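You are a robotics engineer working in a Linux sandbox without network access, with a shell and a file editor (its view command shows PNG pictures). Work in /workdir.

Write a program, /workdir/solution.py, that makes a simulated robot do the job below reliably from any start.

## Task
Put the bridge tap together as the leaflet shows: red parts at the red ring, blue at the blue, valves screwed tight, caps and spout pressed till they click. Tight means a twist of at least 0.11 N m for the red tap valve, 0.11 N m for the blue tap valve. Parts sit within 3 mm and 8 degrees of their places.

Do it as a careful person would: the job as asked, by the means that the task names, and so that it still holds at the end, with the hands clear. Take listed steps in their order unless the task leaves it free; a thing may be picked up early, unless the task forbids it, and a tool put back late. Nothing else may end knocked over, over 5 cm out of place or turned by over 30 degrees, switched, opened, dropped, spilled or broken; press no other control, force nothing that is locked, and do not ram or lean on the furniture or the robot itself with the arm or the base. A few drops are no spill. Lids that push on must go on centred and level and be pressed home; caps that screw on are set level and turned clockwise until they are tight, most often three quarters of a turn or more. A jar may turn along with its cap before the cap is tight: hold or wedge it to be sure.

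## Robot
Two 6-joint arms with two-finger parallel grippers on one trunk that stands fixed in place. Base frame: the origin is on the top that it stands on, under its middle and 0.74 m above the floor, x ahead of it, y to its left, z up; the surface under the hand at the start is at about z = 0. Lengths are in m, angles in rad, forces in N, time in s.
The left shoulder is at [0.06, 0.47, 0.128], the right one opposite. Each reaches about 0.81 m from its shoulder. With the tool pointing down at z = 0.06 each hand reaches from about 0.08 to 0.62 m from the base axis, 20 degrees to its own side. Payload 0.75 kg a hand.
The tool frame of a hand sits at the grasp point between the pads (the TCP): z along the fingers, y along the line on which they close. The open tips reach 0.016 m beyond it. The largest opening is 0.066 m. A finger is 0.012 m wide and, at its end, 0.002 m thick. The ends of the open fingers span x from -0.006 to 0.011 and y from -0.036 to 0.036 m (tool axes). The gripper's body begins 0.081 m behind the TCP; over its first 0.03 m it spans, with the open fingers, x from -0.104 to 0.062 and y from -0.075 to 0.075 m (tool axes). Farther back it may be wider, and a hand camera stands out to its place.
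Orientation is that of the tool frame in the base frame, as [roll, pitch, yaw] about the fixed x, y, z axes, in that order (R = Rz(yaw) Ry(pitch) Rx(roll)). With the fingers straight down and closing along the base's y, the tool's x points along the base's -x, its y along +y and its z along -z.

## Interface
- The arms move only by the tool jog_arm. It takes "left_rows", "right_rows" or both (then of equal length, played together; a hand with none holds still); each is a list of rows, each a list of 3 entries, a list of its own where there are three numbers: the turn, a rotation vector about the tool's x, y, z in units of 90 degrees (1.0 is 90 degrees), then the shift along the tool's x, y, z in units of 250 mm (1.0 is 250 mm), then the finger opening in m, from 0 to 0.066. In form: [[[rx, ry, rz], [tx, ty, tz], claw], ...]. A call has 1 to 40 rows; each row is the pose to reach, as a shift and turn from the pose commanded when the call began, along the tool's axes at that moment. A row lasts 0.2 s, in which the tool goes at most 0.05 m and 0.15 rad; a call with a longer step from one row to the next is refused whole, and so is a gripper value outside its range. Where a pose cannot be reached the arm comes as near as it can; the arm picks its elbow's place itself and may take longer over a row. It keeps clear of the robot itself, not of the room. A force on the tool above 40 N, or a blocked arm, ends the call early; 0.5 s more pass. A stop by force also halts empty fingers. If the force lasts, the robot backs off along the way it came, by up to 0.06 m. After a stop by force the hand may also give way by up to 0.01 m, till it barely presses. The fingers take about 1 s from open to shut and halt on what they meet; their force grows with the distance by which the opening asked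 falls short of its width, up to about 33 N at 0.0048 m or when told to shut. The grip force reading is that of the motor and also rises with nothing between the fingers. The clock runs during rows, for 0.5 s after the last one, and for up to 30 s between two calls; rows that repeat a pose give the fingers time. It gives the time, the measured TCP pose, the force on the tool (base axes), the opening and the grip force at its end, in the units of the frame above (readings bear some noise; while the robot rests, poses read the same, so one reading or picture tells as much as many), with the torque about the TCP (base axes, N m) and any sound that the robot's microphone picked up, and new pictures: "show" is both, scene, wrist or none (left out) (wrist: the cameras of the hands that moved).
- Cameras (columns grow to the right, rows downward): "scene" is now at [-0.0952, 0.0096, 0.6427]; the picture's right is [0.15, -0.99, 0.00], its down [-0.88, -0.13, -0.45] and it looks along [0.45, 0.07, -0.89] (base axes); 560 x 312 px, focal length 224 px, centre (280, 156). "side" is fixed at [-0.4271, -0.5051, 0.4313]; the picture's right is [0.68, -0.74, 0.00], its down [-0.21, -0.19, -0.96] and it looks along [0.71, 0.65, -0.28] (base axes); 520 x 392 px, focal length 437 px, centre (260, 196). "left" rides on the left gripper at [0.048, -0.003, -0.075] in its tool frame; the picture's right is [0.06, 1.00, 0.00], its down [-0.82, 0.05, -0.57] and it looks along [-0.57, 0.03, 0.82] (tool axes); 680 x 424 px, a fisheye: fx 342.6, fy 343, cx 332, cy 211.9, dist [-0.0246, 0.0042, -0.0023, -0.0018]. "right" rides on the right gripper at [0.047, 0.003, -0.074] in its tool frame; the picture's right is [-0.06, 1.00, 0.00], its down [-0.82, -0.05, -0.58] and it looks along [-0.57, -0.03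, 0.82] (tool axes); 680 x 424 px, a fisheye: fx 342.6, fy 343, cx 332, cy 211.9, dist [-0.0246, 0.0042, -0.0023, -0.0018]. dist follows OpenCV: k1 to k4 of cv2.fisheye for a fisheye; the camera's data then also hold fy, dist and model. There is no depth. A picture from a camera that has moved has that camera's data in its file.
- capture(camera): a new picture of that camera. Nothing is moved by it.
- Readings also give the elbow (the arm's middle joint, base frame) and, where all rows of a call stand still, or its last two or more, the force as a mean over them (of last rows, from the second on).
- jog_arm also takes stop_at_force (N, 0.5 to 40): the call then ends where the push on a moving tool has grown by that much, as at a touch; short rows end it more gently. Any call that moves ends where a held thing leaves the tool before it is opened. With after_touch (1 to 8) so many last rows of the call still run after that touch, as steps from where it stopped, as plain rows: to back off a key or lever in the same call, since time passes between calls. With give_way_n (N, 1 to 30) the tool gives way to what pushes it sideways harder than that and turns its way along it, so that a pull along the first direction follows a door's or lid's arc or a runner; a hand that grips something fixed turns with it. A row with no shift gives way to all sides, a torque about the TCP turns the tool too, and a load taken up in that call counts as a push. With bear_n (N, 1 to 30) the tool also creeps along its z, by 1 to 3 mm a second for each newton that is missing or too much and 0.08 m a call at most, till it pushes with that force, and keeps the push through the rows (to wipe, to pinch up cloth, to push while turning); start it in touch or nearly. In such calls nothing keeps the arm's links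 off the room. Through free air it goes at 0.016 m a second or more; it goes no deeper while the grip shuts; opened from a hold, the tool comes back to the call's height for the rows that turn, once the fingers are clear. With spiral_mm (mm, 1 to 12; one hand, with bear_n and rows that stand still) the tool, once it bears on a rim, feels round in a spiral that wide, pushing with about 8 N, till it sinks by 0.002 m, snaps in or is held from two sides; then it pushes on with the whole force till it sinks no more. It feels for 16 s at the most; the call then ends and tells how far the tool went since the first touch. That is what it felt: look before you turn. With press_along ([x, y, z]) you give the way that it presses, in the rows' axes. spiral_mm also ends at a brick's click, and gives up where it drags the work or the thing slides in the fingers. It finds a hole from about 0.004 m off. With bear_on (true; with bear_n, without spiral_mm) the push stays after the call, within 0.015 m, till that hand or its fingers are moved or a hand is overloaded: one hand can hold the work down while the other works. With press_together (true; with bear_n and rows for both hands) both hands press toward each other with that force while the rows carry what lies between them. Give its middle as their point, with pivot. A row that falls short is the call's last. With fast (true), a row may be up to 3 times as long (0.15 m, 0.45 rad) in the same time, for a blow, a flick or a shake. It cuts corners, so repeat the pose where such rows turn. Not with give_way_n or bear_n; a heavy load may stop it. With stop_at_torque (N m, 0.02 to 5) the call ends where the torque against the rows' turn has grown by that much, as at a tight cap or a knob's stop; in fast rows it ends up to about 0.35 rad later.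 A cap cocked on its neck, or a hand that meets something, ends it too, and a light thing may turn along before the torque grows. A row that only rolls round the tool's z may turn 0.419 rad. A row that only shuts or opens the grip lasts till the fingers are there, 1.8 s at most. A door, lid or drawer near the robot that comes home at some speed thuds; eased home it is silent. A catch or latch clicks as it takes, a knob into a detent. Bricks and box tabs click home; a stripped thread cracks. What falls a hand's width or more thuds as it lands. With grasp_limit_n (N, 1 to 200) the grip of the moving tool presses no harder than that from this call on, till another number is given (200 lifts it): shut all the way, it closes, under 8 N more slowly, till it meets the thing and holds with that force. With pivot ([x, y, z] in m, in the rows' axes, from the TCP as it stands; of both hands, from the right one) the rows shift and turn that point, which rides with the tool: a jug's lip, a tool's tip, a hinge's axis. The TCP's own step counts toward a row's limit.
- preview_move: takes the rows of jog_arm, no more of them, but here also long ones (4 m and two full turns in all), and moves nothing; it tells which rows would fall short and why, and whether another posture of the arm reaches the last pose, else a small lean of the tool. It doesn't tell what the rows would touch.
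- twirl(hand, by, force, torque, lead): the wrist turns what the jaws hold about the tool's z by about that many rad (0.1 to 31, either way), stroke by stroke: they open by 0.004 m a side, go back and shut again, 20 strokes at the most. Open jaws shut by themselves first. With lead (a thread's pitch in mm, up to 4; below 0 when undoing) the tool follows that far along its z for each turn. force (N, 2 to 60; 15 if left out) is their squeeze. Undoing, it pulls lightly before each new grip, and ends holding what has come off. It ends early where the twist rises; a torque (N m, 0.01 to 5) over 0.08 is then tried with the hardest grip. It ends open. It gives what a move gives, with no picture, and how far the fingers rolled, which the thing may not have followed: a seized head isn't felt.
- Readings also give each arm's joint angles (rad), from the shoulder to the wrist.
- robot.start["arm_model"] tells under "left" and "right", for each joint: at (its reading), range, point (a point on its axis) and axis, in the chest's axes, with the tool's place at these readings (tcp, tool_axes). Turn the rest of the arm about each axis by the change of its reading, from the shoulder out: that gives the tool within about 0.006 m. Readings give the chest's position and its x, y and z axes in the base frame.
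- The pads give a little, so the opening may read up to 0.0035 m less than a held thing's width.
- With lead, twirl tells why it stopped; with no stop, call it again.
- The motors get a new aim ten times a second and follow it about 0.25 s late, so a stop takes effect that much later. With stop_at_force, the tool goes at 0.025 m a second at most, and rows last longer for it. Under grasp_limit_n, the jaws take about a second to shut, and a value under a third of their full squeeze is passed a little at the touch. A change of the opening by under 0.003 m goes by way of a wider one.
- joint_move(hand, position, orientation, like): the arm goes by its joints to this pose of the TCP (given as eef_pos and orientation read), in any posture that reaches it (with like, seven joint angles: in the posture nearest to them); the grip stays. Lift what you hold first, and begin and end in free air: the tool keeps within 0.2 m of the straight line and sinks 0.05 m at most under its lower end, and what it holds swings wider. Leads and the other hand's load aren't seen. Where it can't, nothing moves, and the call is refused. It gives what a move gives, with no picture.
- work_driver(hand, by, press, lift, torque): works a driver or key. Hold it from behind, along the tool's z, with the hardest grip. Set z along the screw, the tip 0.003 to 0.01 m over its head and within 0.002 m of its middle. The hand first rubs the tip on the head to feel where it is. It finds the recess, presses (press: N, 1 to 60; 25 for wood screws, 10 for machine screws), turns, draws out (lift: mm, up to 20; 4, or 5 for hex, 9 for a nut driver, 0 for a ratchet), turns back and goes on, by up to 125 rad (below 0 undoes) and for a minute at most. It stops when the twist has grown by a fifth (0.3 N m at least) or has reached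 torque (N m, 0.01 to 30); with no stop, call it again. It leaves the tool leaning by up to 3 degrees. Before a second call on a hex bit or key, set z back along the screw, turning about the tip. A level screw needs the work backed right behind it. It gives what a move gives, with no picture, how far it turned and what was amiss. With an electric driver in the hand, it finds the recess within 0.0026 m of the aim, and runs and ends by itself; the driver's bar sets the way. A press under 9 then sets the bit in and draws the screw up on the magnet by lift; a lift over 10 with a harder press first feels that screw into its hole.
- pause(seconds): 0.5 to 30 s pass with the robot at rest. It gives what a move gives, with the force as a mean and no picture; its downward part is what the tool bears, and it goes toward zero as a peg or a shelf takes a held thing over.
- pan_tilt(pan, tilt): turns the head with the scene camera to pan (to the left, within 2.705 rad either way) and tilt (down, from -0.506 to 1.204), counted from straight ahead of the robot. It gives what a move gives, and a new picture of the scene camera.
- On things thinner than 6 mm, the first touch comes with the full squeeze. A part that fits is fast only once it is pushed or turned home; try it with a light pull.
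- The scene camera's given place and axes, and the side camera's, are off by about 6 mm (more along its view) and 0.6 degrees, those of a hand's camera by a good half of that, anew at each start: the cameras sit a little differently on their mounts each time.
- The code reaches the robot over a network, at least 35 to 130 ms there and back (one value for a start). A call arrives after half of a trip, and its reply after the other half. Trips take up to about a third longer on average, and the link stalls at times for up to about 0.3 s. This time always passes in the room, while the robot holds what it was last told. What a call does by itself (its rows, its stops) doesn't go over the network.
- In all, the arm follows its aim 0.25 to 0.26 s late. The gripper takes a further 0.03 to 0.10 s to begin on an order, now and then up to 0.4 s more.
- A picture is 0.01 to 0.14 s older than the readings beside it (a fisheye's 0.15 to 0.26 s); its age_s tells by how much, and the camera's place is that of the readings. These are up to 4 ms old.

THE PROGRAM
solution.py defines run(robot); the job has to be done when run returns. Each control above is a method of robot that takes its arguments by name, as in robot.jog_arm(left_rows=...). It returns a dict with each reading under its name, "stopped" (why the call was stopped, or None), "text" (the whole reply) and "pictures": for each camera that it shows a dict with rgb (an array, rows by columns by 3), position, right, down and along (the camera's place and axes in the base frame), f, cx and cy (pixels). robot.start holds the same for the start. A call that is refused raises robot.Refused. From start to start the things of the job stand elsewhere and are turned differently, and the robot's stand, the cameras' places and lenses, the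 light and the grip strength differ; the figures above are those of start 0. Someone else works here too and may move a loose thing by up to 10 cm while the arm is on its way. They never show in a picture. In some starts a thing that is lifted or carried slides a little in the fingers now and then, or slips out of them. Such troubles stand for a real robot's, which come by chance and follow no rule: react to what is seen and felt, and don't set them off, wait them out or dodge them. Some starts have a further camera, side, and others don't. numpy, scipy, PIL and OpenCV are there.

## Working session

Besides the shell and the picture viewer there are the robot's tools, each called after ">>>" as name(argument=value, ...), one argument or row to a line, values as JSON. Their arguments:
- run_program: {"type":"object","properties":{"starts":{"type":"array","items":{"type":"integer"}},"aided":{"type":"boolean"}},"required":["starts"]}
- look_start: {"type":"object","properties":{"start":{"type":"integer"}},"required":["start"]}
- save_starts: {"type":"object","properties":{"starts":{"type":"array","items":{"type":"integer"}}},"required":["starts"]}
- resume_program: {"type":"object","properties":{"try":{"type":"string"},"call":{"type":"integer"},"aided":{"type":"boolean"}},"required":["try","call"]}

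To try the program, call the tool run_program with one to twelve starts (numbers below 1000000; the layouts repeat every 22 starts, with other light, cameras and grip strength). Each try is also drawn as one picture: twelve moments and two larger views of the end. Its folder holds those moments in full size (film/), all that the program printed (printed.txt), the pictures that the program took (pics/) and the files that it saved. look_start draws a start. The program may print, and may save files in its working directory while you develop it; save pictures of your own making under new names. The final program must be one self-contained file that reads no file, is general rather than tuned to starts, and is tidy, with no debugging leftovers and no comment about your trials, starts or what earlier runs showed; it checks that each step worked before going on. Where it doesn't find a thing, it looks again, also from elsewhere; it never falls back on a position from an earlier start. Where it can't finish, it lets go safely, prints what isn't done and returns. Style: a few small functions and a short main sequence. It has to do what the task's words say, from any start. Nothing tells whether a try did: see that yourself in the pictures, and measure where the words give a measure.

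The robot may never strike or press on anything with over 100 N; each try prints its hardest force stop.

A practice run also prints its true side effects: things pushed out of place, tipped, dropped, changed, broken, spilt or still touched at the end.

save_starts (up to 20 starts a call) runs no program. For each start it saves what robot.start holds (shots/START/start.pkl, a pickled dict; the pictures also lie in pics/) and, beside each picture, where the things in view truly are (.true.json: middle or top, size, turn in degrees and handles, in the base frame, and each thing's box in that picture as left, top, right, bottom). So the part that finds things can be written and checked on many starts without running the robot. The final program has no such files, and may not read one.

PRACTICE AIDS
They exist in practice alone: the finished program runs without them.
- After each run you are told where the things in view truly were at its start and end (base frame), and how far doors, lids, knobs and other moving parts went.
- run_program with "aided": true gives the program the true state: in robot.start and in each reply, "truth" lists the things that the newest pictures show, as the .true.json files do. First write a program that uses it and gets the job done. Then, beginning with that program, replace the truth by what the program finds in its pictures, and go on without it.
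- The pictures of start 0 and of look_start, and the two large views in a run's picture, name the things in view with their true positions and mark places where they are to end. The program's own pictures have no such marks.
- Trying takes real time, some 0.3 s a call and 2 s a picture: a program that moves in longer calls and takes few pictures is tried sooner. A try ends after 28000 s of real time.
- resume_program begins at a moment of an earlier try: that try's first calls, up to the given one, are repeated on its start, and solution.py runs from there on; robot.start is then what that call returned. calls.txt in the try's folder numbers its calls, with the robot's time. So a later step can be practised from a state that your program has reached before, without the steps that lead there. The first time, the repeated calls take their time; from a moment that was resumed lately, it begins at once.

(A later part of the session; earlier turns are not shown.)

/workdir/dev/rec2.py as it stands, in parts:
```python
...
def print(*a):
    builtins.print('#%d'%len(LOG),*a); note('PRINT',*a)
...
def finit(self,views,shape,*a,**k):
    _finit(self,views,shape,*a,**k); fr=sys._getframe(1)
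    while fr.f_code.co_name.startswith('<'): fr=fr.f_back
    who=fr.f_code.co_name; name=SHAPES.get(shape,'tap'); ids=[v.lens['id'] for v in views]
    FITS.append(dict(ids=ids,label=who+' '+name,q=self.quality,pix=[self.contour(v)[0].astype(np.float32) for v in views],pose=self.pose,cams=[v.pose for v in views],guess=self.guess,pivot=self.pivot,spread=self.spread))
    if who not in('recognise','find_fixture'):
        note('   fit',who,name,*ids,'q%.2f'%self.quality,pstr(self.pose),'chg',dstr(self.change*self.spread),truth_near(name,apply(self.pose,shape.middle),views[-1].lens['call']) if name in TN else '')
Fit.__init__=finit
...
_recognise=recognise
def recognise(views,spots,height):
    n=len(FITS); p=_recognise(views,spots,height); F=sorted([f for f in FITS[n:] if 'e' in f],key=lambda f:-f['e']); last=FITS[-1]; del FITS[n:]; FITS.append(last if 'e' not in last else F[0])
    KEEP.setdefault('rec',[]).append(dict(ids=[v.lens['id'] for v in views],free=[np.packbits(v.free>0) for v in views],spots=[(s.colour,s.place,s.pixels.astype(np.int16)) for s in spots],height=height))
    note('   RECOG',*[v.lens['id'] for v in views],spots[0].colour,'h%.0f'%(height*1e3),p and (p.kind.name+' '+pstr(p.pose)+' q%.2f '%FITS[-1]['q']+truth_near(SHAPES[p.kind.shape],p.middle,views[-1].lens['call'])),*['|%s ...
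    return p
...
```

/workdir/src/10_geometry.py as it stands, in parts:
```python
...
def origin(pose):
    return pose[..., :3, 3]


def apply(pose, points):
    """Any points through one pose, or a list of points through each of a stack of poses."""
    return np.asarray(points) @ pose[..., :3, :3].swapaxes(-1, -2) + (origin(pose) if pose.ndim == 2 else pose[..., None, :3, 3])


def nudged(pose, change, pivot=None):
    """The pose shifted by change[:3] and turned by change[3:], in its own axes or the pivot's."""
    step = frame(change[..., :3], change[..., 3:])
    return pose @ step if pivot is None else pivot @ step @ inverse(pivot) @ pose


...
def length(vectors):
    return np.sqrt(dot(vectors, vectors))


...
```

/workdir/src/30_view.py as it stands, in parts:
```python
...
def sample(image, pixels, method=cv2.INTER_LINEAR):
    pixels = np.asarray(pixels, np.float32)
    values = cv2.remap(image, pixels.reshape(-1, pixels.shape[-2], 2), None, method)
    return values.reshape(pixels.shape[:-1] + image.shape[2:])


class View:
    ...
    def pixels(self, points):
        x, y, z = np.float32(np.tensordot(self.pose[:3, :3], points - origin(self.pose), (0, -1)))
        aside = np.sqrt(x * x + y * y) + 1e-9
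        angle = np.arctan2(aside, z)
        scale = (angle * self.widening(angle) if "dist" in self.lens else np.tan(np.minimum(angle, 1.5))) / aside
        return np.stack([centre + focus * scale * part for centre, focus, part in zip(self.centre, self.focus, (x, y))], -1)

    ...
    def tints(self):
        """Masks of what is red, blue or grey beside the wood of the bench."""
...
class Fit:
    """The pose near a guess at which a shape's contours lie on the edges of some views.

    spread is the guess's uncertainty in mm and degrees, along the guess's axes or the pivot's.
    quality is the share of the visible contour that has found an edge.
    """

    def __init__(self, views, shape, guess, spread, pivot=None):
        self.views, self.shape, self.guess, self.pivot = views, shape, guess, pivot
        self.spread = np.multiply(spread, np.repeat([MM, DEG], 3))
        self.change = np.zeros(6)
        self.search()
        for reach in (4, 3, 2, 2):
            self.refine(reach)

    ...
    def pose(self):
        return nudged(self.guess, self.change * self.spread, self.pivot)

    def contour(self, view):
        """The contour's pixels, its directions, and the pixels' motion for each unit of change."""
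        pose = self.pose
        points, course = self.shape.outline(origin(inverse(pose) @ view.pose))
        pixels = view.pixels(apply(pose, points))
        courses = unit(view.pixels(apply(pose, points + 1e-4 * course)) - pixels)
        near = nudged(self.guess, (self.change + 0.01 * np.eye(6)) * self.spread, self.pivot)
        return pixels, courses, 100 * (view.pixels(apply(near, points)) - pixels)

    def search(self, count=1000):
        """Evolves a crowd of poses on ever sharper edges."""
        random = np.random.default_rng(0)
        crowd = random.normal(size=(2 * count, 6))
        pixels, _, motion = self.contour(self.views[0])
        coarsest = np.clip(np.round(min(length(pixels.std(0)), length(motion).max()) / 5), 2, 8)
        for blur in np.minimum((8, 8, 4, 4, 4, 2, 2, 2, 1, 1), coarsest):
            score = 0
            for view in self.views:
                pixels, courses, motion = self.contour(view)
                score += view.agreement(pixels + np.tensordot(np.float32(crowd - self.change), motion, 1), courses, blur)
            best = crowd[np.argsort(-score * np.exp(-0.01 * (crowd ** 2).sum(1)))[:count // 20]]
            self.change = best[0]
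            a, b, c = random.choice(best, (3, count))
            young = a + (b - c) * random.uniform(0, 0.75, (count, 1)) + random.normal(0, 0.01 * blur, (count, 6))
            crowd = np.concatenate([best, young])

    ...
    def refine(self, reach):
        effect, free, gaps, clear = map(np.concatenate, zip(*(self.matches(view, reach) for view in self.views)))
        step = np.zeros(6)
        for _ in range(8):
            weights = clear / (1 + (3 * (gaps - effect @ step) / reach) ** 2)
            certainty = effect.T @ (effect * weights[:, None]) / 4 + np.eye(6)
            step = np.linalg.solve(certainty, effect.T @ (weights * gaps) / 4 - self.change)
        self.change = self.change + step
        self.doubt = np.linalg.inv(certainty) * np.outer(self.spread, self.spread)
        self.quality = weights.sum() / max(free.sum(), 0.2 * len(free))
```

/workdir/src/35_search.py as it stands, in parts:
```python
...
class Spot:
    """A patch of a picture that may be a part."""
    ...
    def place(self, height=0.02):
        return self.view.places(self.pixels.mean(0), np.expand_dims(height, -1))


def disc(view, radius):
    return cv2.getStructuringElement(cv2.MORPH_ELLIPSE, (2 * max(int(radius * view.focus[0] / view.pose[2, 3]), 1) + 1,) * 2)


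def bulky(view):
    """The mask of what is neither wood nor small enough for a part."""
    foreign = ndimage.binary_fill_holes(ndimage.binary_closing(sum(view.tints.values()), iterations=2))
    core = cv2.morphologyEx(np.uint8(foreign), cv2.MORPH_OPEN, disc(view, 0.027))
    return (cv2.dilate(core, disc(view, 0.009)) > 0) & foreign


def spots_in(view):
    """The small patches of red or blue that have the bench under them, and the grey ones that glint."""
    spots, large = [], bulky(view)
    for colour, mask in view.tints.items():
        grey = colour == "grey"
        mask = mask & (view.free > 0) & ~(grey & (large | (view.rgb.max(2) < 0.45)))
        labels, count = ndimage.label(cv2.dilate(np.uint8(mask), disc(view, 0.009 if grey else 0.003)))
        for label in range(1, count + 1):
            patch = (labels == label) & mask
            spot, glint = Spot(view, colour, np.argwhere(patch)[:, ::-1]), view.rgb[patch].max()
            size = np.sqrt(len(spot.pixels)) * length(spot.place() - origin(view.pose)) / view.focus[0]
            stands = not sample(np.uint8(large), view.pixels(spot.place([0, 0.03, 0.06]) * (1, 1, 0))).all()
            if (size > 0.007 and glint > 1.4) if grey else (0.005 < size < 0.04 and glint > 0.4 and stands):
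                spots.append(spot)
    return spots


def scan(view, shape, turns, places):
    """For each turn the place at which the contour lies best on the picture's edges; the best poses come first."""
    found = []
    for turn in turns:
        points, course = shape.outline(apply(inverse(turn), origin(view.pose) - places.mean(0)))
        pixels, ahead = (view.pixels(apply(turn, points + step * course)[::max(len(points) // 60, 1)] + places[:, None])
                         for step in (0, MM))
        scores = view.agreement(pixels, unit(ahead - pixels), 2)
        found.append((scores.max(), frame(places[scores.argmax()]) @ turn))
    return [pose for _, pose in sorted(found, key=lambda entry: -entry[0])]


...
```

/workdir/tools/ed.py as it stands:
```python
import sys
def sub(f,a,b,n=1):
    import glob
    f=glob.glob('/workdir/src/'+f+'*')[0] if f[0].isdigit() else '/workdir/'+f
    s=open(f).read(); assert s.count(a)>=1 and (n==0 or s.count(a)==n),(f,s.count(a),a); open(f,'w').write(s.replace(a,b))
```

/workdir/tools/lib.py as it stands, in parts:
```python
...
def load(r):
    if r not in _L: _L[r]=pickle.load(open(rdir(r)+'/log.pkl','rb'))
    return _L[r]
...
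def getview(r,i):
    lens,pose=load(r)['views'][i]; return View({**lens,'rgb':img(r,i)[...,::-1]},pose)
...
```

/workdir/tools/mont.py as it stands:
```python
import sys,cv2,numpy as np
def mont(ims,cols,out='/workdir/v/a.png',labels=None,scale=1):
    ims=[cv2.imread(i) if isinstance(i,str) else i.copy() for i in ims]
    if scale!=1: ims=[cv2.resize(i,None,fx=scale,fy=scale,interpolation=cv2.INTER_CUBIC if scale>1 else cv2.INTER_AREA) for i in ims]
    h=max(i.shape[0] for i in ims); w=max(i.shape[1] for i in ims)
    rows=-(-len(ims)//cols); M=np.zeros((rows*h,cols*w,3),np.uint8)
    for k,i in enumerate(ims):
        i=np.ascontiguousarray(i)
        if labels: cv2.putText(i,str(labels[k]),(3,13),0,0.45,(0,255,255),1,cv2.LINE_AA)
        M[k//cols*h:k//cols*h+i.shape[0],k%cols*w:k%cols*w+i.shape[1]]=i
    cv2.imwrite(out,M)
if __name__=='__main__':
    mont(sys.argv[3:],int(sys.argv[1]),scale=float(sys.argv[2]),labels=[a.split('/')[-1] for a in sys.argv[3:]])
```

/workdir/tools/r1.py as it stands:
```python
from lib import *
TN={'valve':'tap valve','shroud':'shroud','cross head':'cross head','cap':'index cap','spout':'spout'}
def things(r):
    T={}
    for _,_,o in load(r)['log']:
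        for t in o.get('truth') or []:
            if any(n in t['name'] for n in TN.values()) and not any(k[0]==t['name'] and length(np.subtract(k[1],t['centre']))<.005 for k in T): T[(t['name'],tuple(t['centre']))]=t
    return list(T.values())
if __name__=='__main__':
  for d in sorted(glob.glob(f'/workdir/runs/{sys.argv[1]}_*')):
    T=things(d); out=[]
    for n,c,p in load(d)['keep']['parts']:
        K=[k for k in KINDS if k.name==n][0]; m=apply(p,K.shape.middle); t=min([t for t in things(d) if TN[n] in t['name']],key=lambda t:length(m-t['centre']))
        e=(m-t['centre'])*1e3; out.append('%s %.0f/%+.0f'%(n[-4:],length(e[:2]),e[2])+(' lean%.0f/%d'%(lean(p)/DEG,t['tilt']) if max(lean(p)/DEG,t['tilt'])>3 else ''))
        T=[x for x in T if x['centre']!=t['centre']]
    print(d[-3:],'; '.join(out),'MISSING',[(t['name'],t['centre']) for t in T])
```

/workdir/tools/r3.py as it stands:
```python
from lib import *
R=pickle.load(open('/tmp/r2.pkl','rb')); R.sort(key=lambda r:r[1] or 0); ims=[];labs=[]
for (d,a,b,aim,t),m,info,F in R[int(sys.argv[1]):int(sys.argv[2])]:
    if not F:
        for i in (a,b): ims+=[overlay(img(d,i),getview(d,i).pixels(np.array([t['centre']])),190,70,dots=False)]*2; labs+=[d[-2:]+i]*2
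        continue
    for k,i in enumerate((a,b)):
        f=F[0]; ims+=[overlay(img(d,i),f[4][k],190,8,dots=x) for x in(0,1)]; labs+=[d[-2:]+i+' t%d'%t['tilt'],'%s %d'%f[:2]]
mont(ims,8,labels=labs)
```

View /workdir/v/a.png

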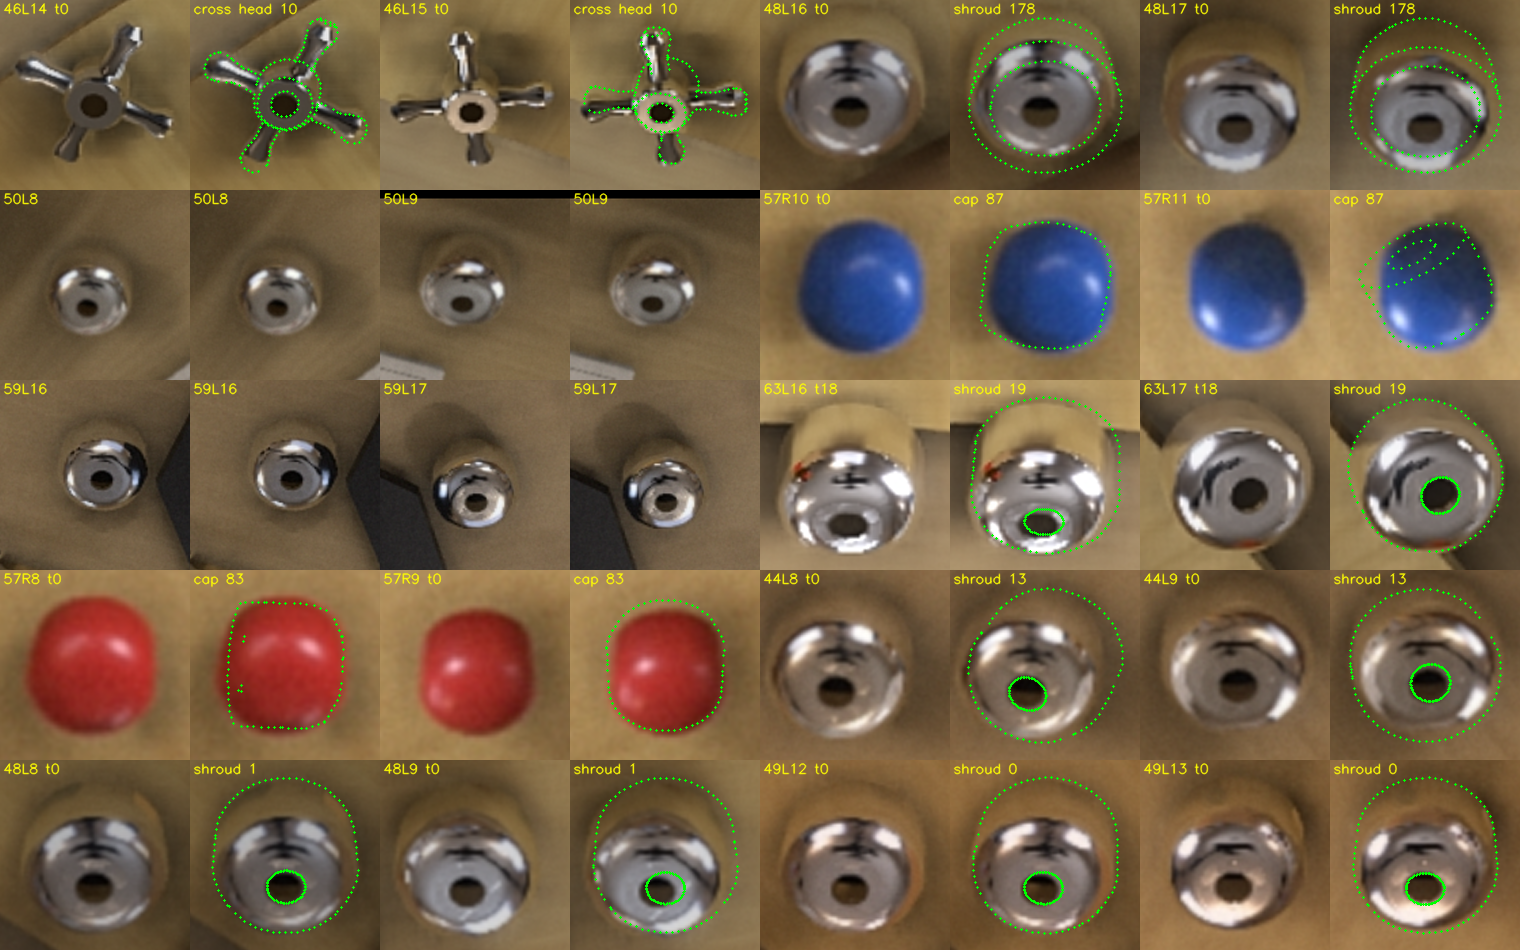

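```bash
cd /workdir/tools; export OMP_NUM_THREADS=1; python3 - <<'E'
from ed import sub
sub('30','''    spread is the guess's uncertainty in mm and degrees, along the guess's axes or the pivot's.
''','''    spread is the guess's uncertainty in mm and degrees, along the guess's axes or the pivot's. change holds how far the
    pose is off the guess in units of that, and then how far two views' pictures are shifted against each other.
''')
sub('30','self.change = np.zeros(6)','self.change = np.zeros(8)')
sub('30','nudged(self.guess, self.change * self.spread, self.pivot)','nudged(self.guess, self.change[:6] * self.spread, self.pivot)')
sub('30','''(self.change + 0.01 * np.eye(6)) * self.spread, self.pivot)
        return pixels, courses, 100 * (view.pixels(apply(near, points)) - pixels)
''','''(self.change[:6] + 0.01 * np.eye(6)) * self.spread, self.pivot)
        play = 1.5 * ((view is self.views[0]) - (view is self.views[-1])) * np.eye(2)[:, None] * np.ones(pixels.shape)
        motion = np.float32(np.r_[100 * (view.pixels(apply(near, points)) - pixels), play])
        return np.float32(pixels + np.tensordot(self.change[6:], play, 1)), courses, motion
''')
sub('30','size=(2 * count, 6)','size=(2 * count, 8)')
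sub('30','(count, 6))','(count, 8))')
sub('30','step = np.zeros(6)','step = np.zeros(8)')
sub('30','/ 4 + np.eye(6)','/ 4 + np.eye(8)')
sub('30','np.linalg.inv(certainty) *','np.linalg.inv(certainty)[:6, :6] *')
sub('dev/rec2.py','self.change*self.spread','self.change[:6]*self.spread')
sub('dev/rec2.py','''def recognise(views,spots,height):
    n=len(FITS); p=_recognise(views,spots,height);''','''def recognise(spots,height):
    views=[s.view for s in spots]; n=len(FITS); p=_recognise(spots,height);''')
sub('dev/rec2.py','(s.colour,s.place,s.pixels','(s.colour,s.pixels')
E
python3 - <<'E'
from lib import *
for r,ids in (('50','L8 L9'),('59','L16 L17')):
  for i in ids.split():
    v=getview(r,i); print([(s.colour,(s.place()*1e3).round().tolist()[:2],len(s.pixels)) for s in spots_in(v)])
R=pickle.load(open('/tmp/r2.pkl','rb')); print([(c[3],c[4]['centre']) for c,m,i,_ in R if i=='nopair'])
E
```

```text
[('red', [263.0, 9.0], 404), ('blue', [230.0, -192.0], 163), ('grey', [292.0, 46.0], 863), ('grey', [253.0, -81.0], 1252), ('grey', [444.0, 94.0], 1784), ('grey', [1772.0, -914.0], 672)]
[('red', [398.0, 442.0], 267), ('red', [1017.0, 262.0], 33), ('red', [1374.0, 366.0], 66), ('blue', [467.0, 392.0], 279), ('grey', [532.0, -23.0], 19984), ('grey', [424.0, 523.0], 2371), ('grey', [4562.0, 2471.0], 8731)]
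[('red', [494.0, 500.0], 55), ('red', [1308.0, 634.0], 5), ('blue', [451.0, 281.0], 94), ('grey', [96.0, 343.0], 1707), ('grey', [178.0, 311.0], 901), ('grey', [275.0, 112.0], 936), ('grey', [213.0, 506.0], 305), ('grey', [321.0, 315.0], 304), ('grey', [892.0, 670.0], 8435)]
[('blue', [-187.0, 265.0], 799), ('blue', [-2730.0, 2708.0], 2), ('grey', [148.0, 507.0], 11321), ('grey', [-11.0, 406.0], 7471)]
[(array([0.45, 0.1 , 0.02]), [0.443, 0.097, 0.013]), (array([0.1 , 0.35, 0.02]), [0.101, 0.342, 0.013])]
```

```bash
cd /workdir/tools; export OMP_NUM_THREADS=1; python3 - <<'E'
from ed import sub
s=open('../src/35_search.py').read()
a=s.index('def spots_in'); b=s.index('def scan')
s=s[:a]+'''def shiny(view):
    """The mask of what is light and near a glint."""
    light = view.rgb.max(2)
    glints = (light > 1.35) & (cv2.morphologyEx(light, cv2.MORPH_TOPHAT, disc(view, 0.007)) > 0.45)
    return (cv2.dilate(np.uint8(glints), disc(view, 0.015)) > 0) & (light > 0.5)


def spots_in(view):
    """The small patches of red or blue that have the bench under them, and the shiny grey ones."""
    spots, large = [], bulky(view)
    for colour, mask in view.tints.items():
        grey = colour == "grey"
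        mask = mask & (view.free > 0) & (shiny(view) & ~large if grey else True)
        labels, count = ndimage.label(cv2.dilate(np.uint8(mask), disc(view, 0.008 if grey else 0.003)))
        for label in range(1, count + 1):
            patch = (labels == label) & mask
            spot = Spot(view, colour, np.argwhere(patch)[:, ::-1])
            size = np.sqrt(len(spot.pixels)) * length(spot.place() - origin(view.pose)) / view.focus[0]
            stands = not sample(np.uint8(large), view.pixels(spot.place([0, 0.03, 0.06]) * (1, 1, 0))).all()
            if 0.006 < size < (0.1 if grey else 0.04) and view.rgb[patch].max() > 0.4 and stands:
                spots.append(spot)
    return spots


'''+s[b:]
open('../src/35_search.py','w').write(s)
E
time python3 r2.py 022; python3 r3.py 0 8
```

```text
102 cases
46 L14 cross head 0 BAD h14 [0.54 2.82 5.57] margin 0.79 cpu5.5 |head 11 q0.38 e1064 |head 0 q0.35 e840 |head 177 q0.35 e746 |head 27 q0.32 e671
50 R8 red index cap 0 BAD h16 [-4.44 -2.73 -3.07] margin 0.93 cpu2.4 |cap 84 q0.49 e7109 |cap 86 q0.50 e7048 |cap 2 q0.47 e6631 |cap 1 q0.50 e6596
50 L8 valve shroud 0 nopair
57 R8 red index cap 0 BAD h16 [-5.07 -4.   -2.89] margin 0.93 cpu2.7 |cap 84 q0.49 e7516 |cap 88 q0.50 e7227 |cap 2 q0.47 e7007 |cap 1 q0.49 e6751
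57 L14 cross head 0 BAD h0 [ 0.18 -2.41  3.09] margin 0.92 cpu4.2 |head 11 q0.38 e522 |head 8 q0.37 e481 |head 0 q0.47 e467 |head 0 q0.48 e462
63 L16 valve shroud 18 BAD h24 [-8.58  8.03  0.46] margin 1.01 cpu5.5 |roud 19 q0.49 e1217 |roud 4 q0.33 e1203 |roud 18 q0.48 e1202 |roud 4 q0.33 e1191
47 R10 blue index cap 0 ok  h6 [ 4.47  3.05 -2.07] margin 0.97 cpu2.8 |cap 89 q0.51 e6988 |cap 1 q0.51 e6776 |cap 1 q0.53 e6613 |cap 86 q0.52 e6596
51 L14 cross head 0 ok  h24 [4.25 0.01 3.78] margin 0.98 cpu5.2 |head 12 q0.36 e1342 |head 1 q0.44 e1317 |head 1 q0.44 e1312 |head 4 q0.42 e1308
51 R10 blue index cap 0 ok  h14 [ 6.42 -1.9  -2.82] margin 0.99 cpu2.3 |cap 90 q0.55 e9293 |cap 1 q0.61 e9239 |cap 1 q0.62 e9030 |cap 89 q0.50 e9007
49 R10 blue index cap 0 ok  h8 [ 1.58 -3.12 -0.7 ] margin 1.02 cpu2.7 |cap 2 q0.67 e7536 |cap 2 q0.66 e7512 |cap 86 q0.53 e7423 |cap 86 q0.50 e7058
47 L8 valve shroud 0 ok  h20 [-1.08  3.42  1.22] margin 1.02 cpu4.6 |roud 0 q0.49 e917 |roud 0 q0.50 e916 |roud 2 q0.47 e905 |roud 13 q0.41 e896
60 L16 cross head 0 ok  h14 [-3.72 -0.67  2.7 ] margin 1.03 cpu5.2 |head 1 q0.40 e1187 |head 6 q0.40 e1186 |head 10 q0.39 e1156 |head 1 q0.41 e1126
48 L16 valve shroud 0 ok  h30 [-2.14  3.49  0.69] margin 1.04 cpu4.0 |roud 0 q0.44 e1811 |roud 0 q0.44 e1806 |roud 5 q0.40 e1771 |roud 2 q0.42 e1766
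57 R10 blue index cap 0 ok  h18 [-8.44 -3.71  1.8 ] margin 1.04 cpu2.7 |cap 1 q0.41 e7391 |cap 1 q0.45 e7237 |cap 89 q0.36 e7094 |cap 89 q0.31 e5952
real	3m26.825s
user	6m42.671s
sys	0m0.953s
```

View /workdir/v/a.png

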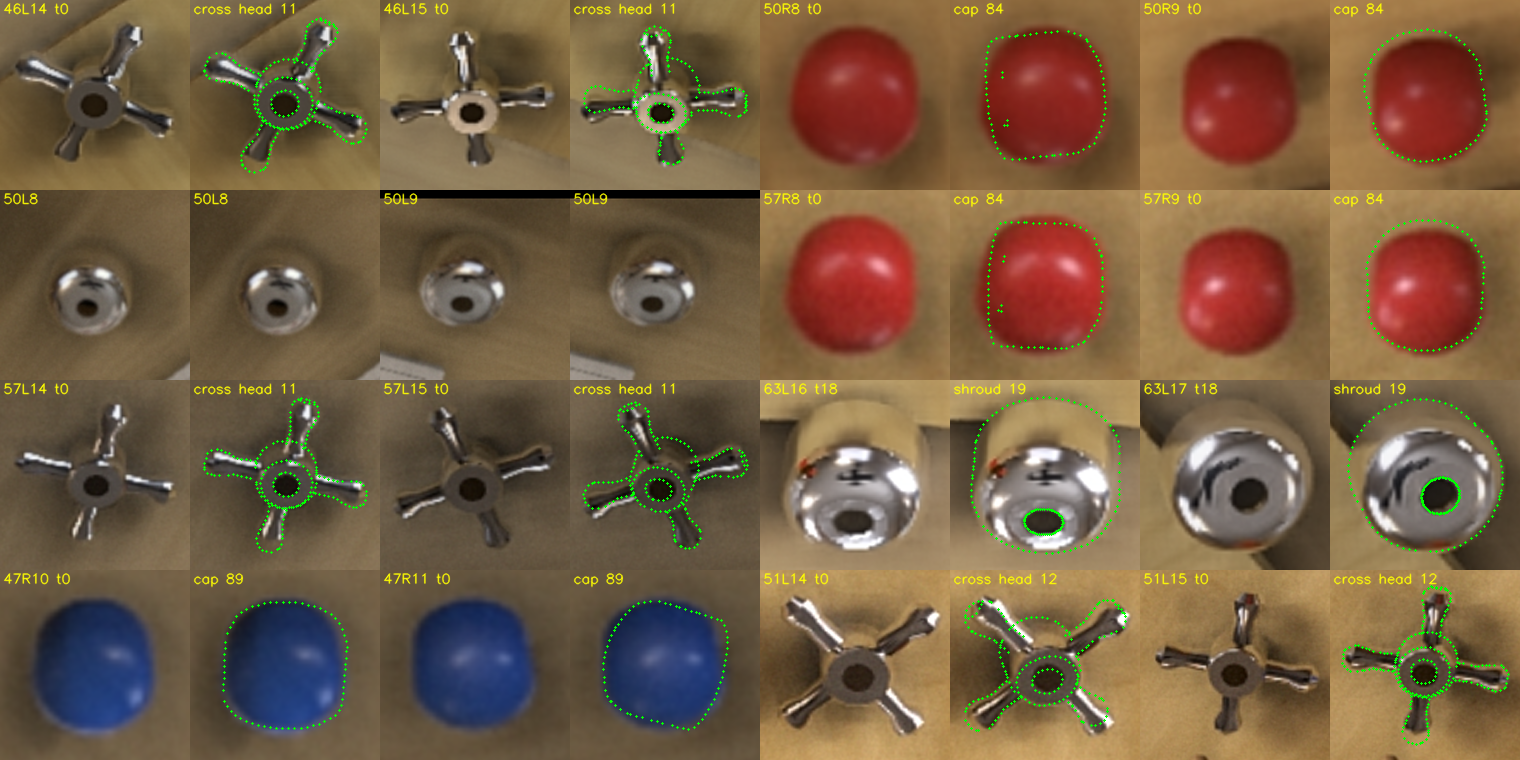

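```bash
cd /workdir/tools; export OMP_NUM_THREADS=1; cat > r4.py <<'E'
from r1 import *
R=pickle.load(open('/tmp/r2.pkl','rb'))
for ex in (0,.5,1,1.5):
  for bonus in (1.05,1.15,1.25):
    M=[]
    for c,m,i,F in R:
        t=c[4]
        if not F: continue
        S=[(e*q**ex*(bonus if l<6 else 1),TN[n] in t['name'] and abs(l-t['tilt'])<10) for n,l,q,e,_ in F]
        M.append((round(float(max([s for s,ok in S if ok]+[1])/max([s for s,ok in S if not ok]+[1])),2),c[0][-2:]+c[1]+t['name'][-3:]+str(t['tilt'])))
    print(ex,bonus,*sorted(M)[:5])
E
python3 r4.py; python3 - <<'E'
from lib import *
v=getview('50','L9'); print([(s.colour,(s.place()*1e3).round().tolist()[:2],len(s.pixels)) for s in spots_in(v)])
import collections,re
C=collections.Counter()
for d in glob.glob('/workdir/runs/022*'):
    for a,p,c,t in load(d)['keep']['prev']:
        C[re.sub(r'[-\d.]+','#',t)[:110]]+=1; last=t if 'meet' in t else locals().get('last')
print(C.most_common(8)); print(last[:900])
E
```

```text
0 1.05 (0.83, '46L14ead0') (0.94, '57L14ead0') (0.96, '63L16oud18') (0.98, '50R8cap0') (0.98, '57R8cap0')
0 1.15 (0.88, '63L16oud18') (0.91, '46L14ead0') (1.03, '57L14ead0') (1.07, '50R8cap0') (1.07, '57R8cap0')
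0 1.25 (0.81, '63L16oud18') (0.99, '46L14ead0') (1.12, '48L12ead29') (1.12, '57L14ead0') (1.16, '53L10oud25')
0.5 1.05 (0.79, '46L14ead0') (0.96, '57R8cap0') (0.98, '50R8cap0') (1.01, '47R10cap0') (1.04, '57L14ead0')
0.5 1.15 (0.86, '46L14ead0') (1.05, '57R8cap0') (1.07, '50R8cap0') (1.07, '63L16oud18') (1.11, '47R10cap0')
0.5 1.25 (0.94, '46L14ead0') (0.98, '63L16oud18') (1.14, '57R8cap0') (1.16, '50R8cap0') (1.21, '47R10cap0')
1 1.05 (0.75, '46L14ead0') (0.96, '57R8cap0') (0.97, '50R8cap0') (1.03, '47R10cap0') (1.1, '60L16ead0')
1 1.15 (0.82, '46L14ead0') (1.05, '57R8cap0') (1.06, '50R8cap0') (1.13, '47R10cap0') (1.21, '60L16ead0')
1 1.25 (0.89, '46L14ead0') (1.14, '57R8cap0') (1.15, '50R8cap0') (1.19, '63L16oud18') (1.23, '47R10cap0')
1.5 1.05 (0.71, '46L14ead0') (0.95, '57R8cap0') (0.96, '50R8cap0') (1.04, '50L20lve0') (1.06, '47R10cap0')
1.5 1.15 (0.78, '46L14ead0') (1.04, '57R8cap0') (1.05, '50R8cap0') (1.14, '50L20lve0') (1.16, '47R10cap0')
1.5 1.25 (0.85, '46L14ead0') (1.13, '57R8cap0') (1.15, '50R8cap0') (1.24, '50L20lve0') (1.25, '48L14lve0')
[('red', [398.0, 442.0], 267), ('red', [1017.0, 262.0], 33), ('red', [1374.0, 366.0], 66), ('blue', [467.0, 392.0], 279), ('grey', [424.0, 522.0], 2366)]
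[('every row is in reach', 391), ('left hand would fall short: row #, #, #, #, #, #, #, #, #, #, #, #, #, #, #, #, #, #, #, #, #, #, #, #, #, #, ', 39), ('right hand would fall short: row #, #, #, #, #, #, #, #, #, #, #, #, #, #, #, #, #, #, #, #, #, #, #, #, #, #,', 35), ("left hand would fall short: row #, #, #, #, #, #, #, #, #, #, #, # (row #: the arm would meet the robot's body", 13), ("left hand would fall short: row #, #, #, #, #, #, #, #, #, # (row #: the arm would meet the robot's body; shor", 12), ("left hand would fall short: row #, #, # (row #: the arm would meet the robot's body; short by # m and # rad; n", 11), ("right hand would fall short: row #, #, #, #, #, #, #, # (row #: the arm would meet the robot's body; short by ", 11), ('right hand would fall short: row #, #, #, #, #, #, #, #, #, #, #, #, #, # (row #: the arm would meet the robot', 10)]
right hand would fall short: row 27, 28, 29, 30, 31, 32, 33, 34, 35, 36, 37, 38, 39, 40 (row 27: the arm would meet the robot's body; short by 0.005 m and 0.0 rad; no clear posture reaches the last pose from here)
```

```bash
cd /workdir; ls; wc -l src/*; cat tools/build.sh; cat tools/ed.py; cat tools/o.sh; cat dev/rec2.py
```

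```text
__pycache__
dev
old
pics
runs
shots
solution.py
src
start0
tools
v
  100 src/10_geometry.py
   75 src/20_shapes.py
  104 src/22_models.py
  170 src/30_view.py
  123 src/35_search.py
  165 src/40_arm.py
  137 src/50_bench.py
  130 src/60_survey.py
  251 src/70_work.py
 1255 total
#!/bin/bash
cd /workdir; cat src/*.py "$@" > solution.py; python3 -m py_compile solution.py
import sys
def sub(f,a,b,n=1):
    import glob
    f=glob.glob('/workdir/src/'+f+'*')[0] if f[0].isdigit() else '/workdir/'+f
    s=open(f).read(); assert s.count(a)>=1 and (n==0 or s.count(a)==n),(f,s.count(a),a); open(f,'w').write(s.replace(a,b))
#!/bin/bash
# o.sh START FROMCALL TOCALL [grep -v pattern]
d=$(ls -d /workdir/runs/*_start$1 | tail -1); python3 - "$d/out.txt" "$2" "$3" "${4:-}" <<'P' | cut -c1-${W:-260}
import sys,re
n=0
for l in open(sys.argv[1]):
    m=re.match(r' +#(\d+)',l)
    if m: n=int(m[1])
    if int(sys.argv[2])<=n<=int(sys.argv[3]) and not re.match(r' +#\d+ capture \S+ *$',l) and not (sys.argv[4] and re.search(sys.argv[4],l) and "['" not in l and '["' not in l):
        print(re.sub(r' +',' ',l.rstrip()).replace('[ ','[').replace(' ]',']'))
P


# ======================= dev harness
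import pickle, builtins, time, traceback, sys
np.set_printoptions(precision=1, suppress=True, linewidth=200)
NPIC={}; LOG=[]; FITS=[]; OUT=open('out.txt','w'); KEEP={}; VIEWS={}; CUR={}
def note(*a): builtins.print(*a,file=OUT,flush=True)
def print(*a):
    builtins.print('#%d'%len(LOG),*a); note('PRINT',*a)
def pstr(p): return '%s lean %.1f@%.0f yaw %.1f'%(origin(p)*1e3,lean(p)/DEG,bearing(p[:,2])/DEG,bearing(p[:,0])/DEG)
def dstr(d): return '%s %s'%(d[:3]*1e3,np.degrees(d[3:]))
SKIP=('stops so far','time_s','left_','right_','chest','head pan','left joints','right joints')
class Rec:
    def __init__(s, robot):
        s.r=robot; s.start=robot.start; s.Refused=robot.Refused
        LOG.append(('start',{},robot.start))
    def __getattr__(s,name):
        f=getattr(s.r,name)
        def g(**k):
            if len(LOG)>MAXCALLS: raise RuntimeError('too many calls')
            out=f(**k)
            for c,p in out.get('pictures',{}).items(): NPIC[c]=NPIC.get(c,0)+1; p['id']='%s%d'%(c[0].upper(),NPIC[c]); p['call']=len(LOG)
            LOG.append((name,k,{**out,'pictures':{c:{a:b for a,b in p.items() if a!='rgb'} for c,p in out.get('pictures',{}).items()}}))
            h=k.get('hand') or ('left' if 'left_rows' in k else 'right' if 'right_rows' in k else None)
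            extra=[l for l in out['text'].split('\n') if not l.startswith(SKIP)] if h else ''
            opts={a:b for a,b in k.items() if not a.endswith('rows') and a not in('position','orientation','like','hand')}
            if h:
                A=CUR['bench'].arms[h=='right']; A.reply=out
                note('  #%d t%.0f'%(len(LOG)-1,out['time_s']),name[:5]*(name!='jog_arm'),h[0],len(k.get(h+'_rows',())),opts or '',origin(A.pose)*1e3,'lag',A.lag*1e3,'F',np.array(out[h+'_force']),'Tz',out[h+'_ft_torque'][2],'w%.1f'%(out[h+'_grip_width']*1e3),extra or '')
            else: note('  #%d'%(len(LOG)-1),name,*[p['id'] for p in out.get('pictures',{}).values()],'heard' in out['text'] and out['text'][out['text'].index('heard'):][:30] or '')
            return out
        return g
_vinit=View.__init__
def vinit(self,picture,pose):
    _vinit(self,picture,pose); VIEWS[picture.get('id')]=({a:b for a,b in picture.items() if a!='rgb'},pose)
View.__init__=vinit
SHAPES={globals()[n]:n for n in 'BODY BOARD VALVE SHROUD HEAD CAP SPOUT SPOUT_ON_STAND'.split()}
TN=dict(VALVE='tap valve',SHROUD='shroud',HEAD='head',CAP='index',SPOUT='spout',BODY='body')
def truth_near(name,p,call):
    T=[t for t in LOG[call][2].get('truth') or [] if TN.get(name,'?') in t['name']]
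    if not T: return ''
    t=min(T,key=lambda t:length(p-t['centre'])); return 'TRUE d%s yaw %s tilt %s z %s'%((p-t['centre'])*1e3,t['yaw'],t['tilt'],t['foot_top_z'][0])
_finit=Fit.__init__
def finit(self,views,shape,*a,**k):
    _finit(self,views,shape,*a,**k); fr=sys._getframe(1)
    while fr.f_code.co_name.startswith('<'): fr=fr.f_back
    who=fr.f_code.co_name; name=SHAPES.get(shape,'tap'); ids=[v.lens['id'] for v in views]
    FITS.append(dict(ids=ids,label=who+' '+name,q=self.quality,pix=[self.contour(v)[0].astype(np.float32) for v in views],pose=self.pose,cams=[v.pose for v in views],guess=self.guess,pivot=self.pivot,spread=self.spread))
    if who not in('recognise','find_fixture'):
        note('   fit',who,name,*ids,'q%.2f'%self.quality,pstr(self.pose),'chg',dstr(self.change[:6]*self.spread),truth_near(name,apply(self.pose,shape.middle),views[-1].lens['call']) if name in TN else '')
Fit.__init__=finit
_likeness=likeness
def likeness(fit,spots):
    e=_likeness(fit,spots); FITS[-1]['e']=e; return e
_recognise=recognise
def recognise(spots,height):
    views=[s.view for s in spots]; n=len(FITS); p=_recognise(spots,height); F=sorted([f for f in FITS[n:] if 'e' in f],key=lambda f:-f['e']); last=FITS[-1]; del FITS[n:]; FITS.append(last if 'e' not in last else F[0])
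    KEEP.setdefault('rec',[]).append(dict(ids=[v.lens['id'] for v in views],free=[np.packbits(v.free>0) for v in views],spots=[(s.colour,s.pixels.astype(np.int16)) for s in spots],height=height))
    note('   RECOG',*[v.lens['id'] for v in views],spots[0].colour,'h%.0f'%(height*1e3),p and (p.kind.name+' '+pstr(p.pose)+' q%.2f '%FITS[-1]['q']+truth_near(SHAPES[p.kind.shape],p.middle,views[-1].lens['call'])),*['|%s %d q%.2f e%d'%(f['label'][10:],lean(f['pose'])/DEG,f['q'],f['e']) for f in F[:4]])
    return p
def traced(name,show):
    f=globals()[name]
    def g(*a,**k):
        note('==',name,show(*a) if show else ''); return f(*a,**k)
    globals()[name]=g
for n in 'survey look_around set_down thread_on screw_tight confirm recover'.split(): traced(n,None)
traced('install',lambda b,k,c,p:c+' '+k.name)
traced('pick',lambda b,a,p,g:'%s %s %s grasp z%.0f az%.0f tilt%.0f'%(a.name,p.kind.name,pstr(p.pose),g[2,3]*1e3,bearing(g[:,1])/DEG-90,180-lean(g)/DEG))
_plan=plan
def plan(*a):
    t=time.process_time(); w=_plan(*a); note('   PLAN cost %.1f'%w[0],w[2].name,w[4] is not None and pstr(w[4]),'cpu %.0f'%(time.process_time()-t)); return w
_binit=Bench.__init__
def binit(self,robot): _binit(self,robot); CUR['bench']=self
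Bench.__init__=binit
MAXCALLS=1300
main=run
def run(robot):
    r=Rec(robot); t=time.process_time()
    try: main(r)
    except Exception: note(traceback.format_exc()); builtins.print(traceback.format_exc()[-300:])
    finally:
        note('cpu',time.process_time()-t); B=CUR['bench']; KEEP['state']=B.state; KEEP['mount']=[a.mount for a in B.arms]
        pickle.dump(dict(log=LOG,fits=FITS,views=VIEWS,keep=KEEP),open('log.pkl','wb'))
```

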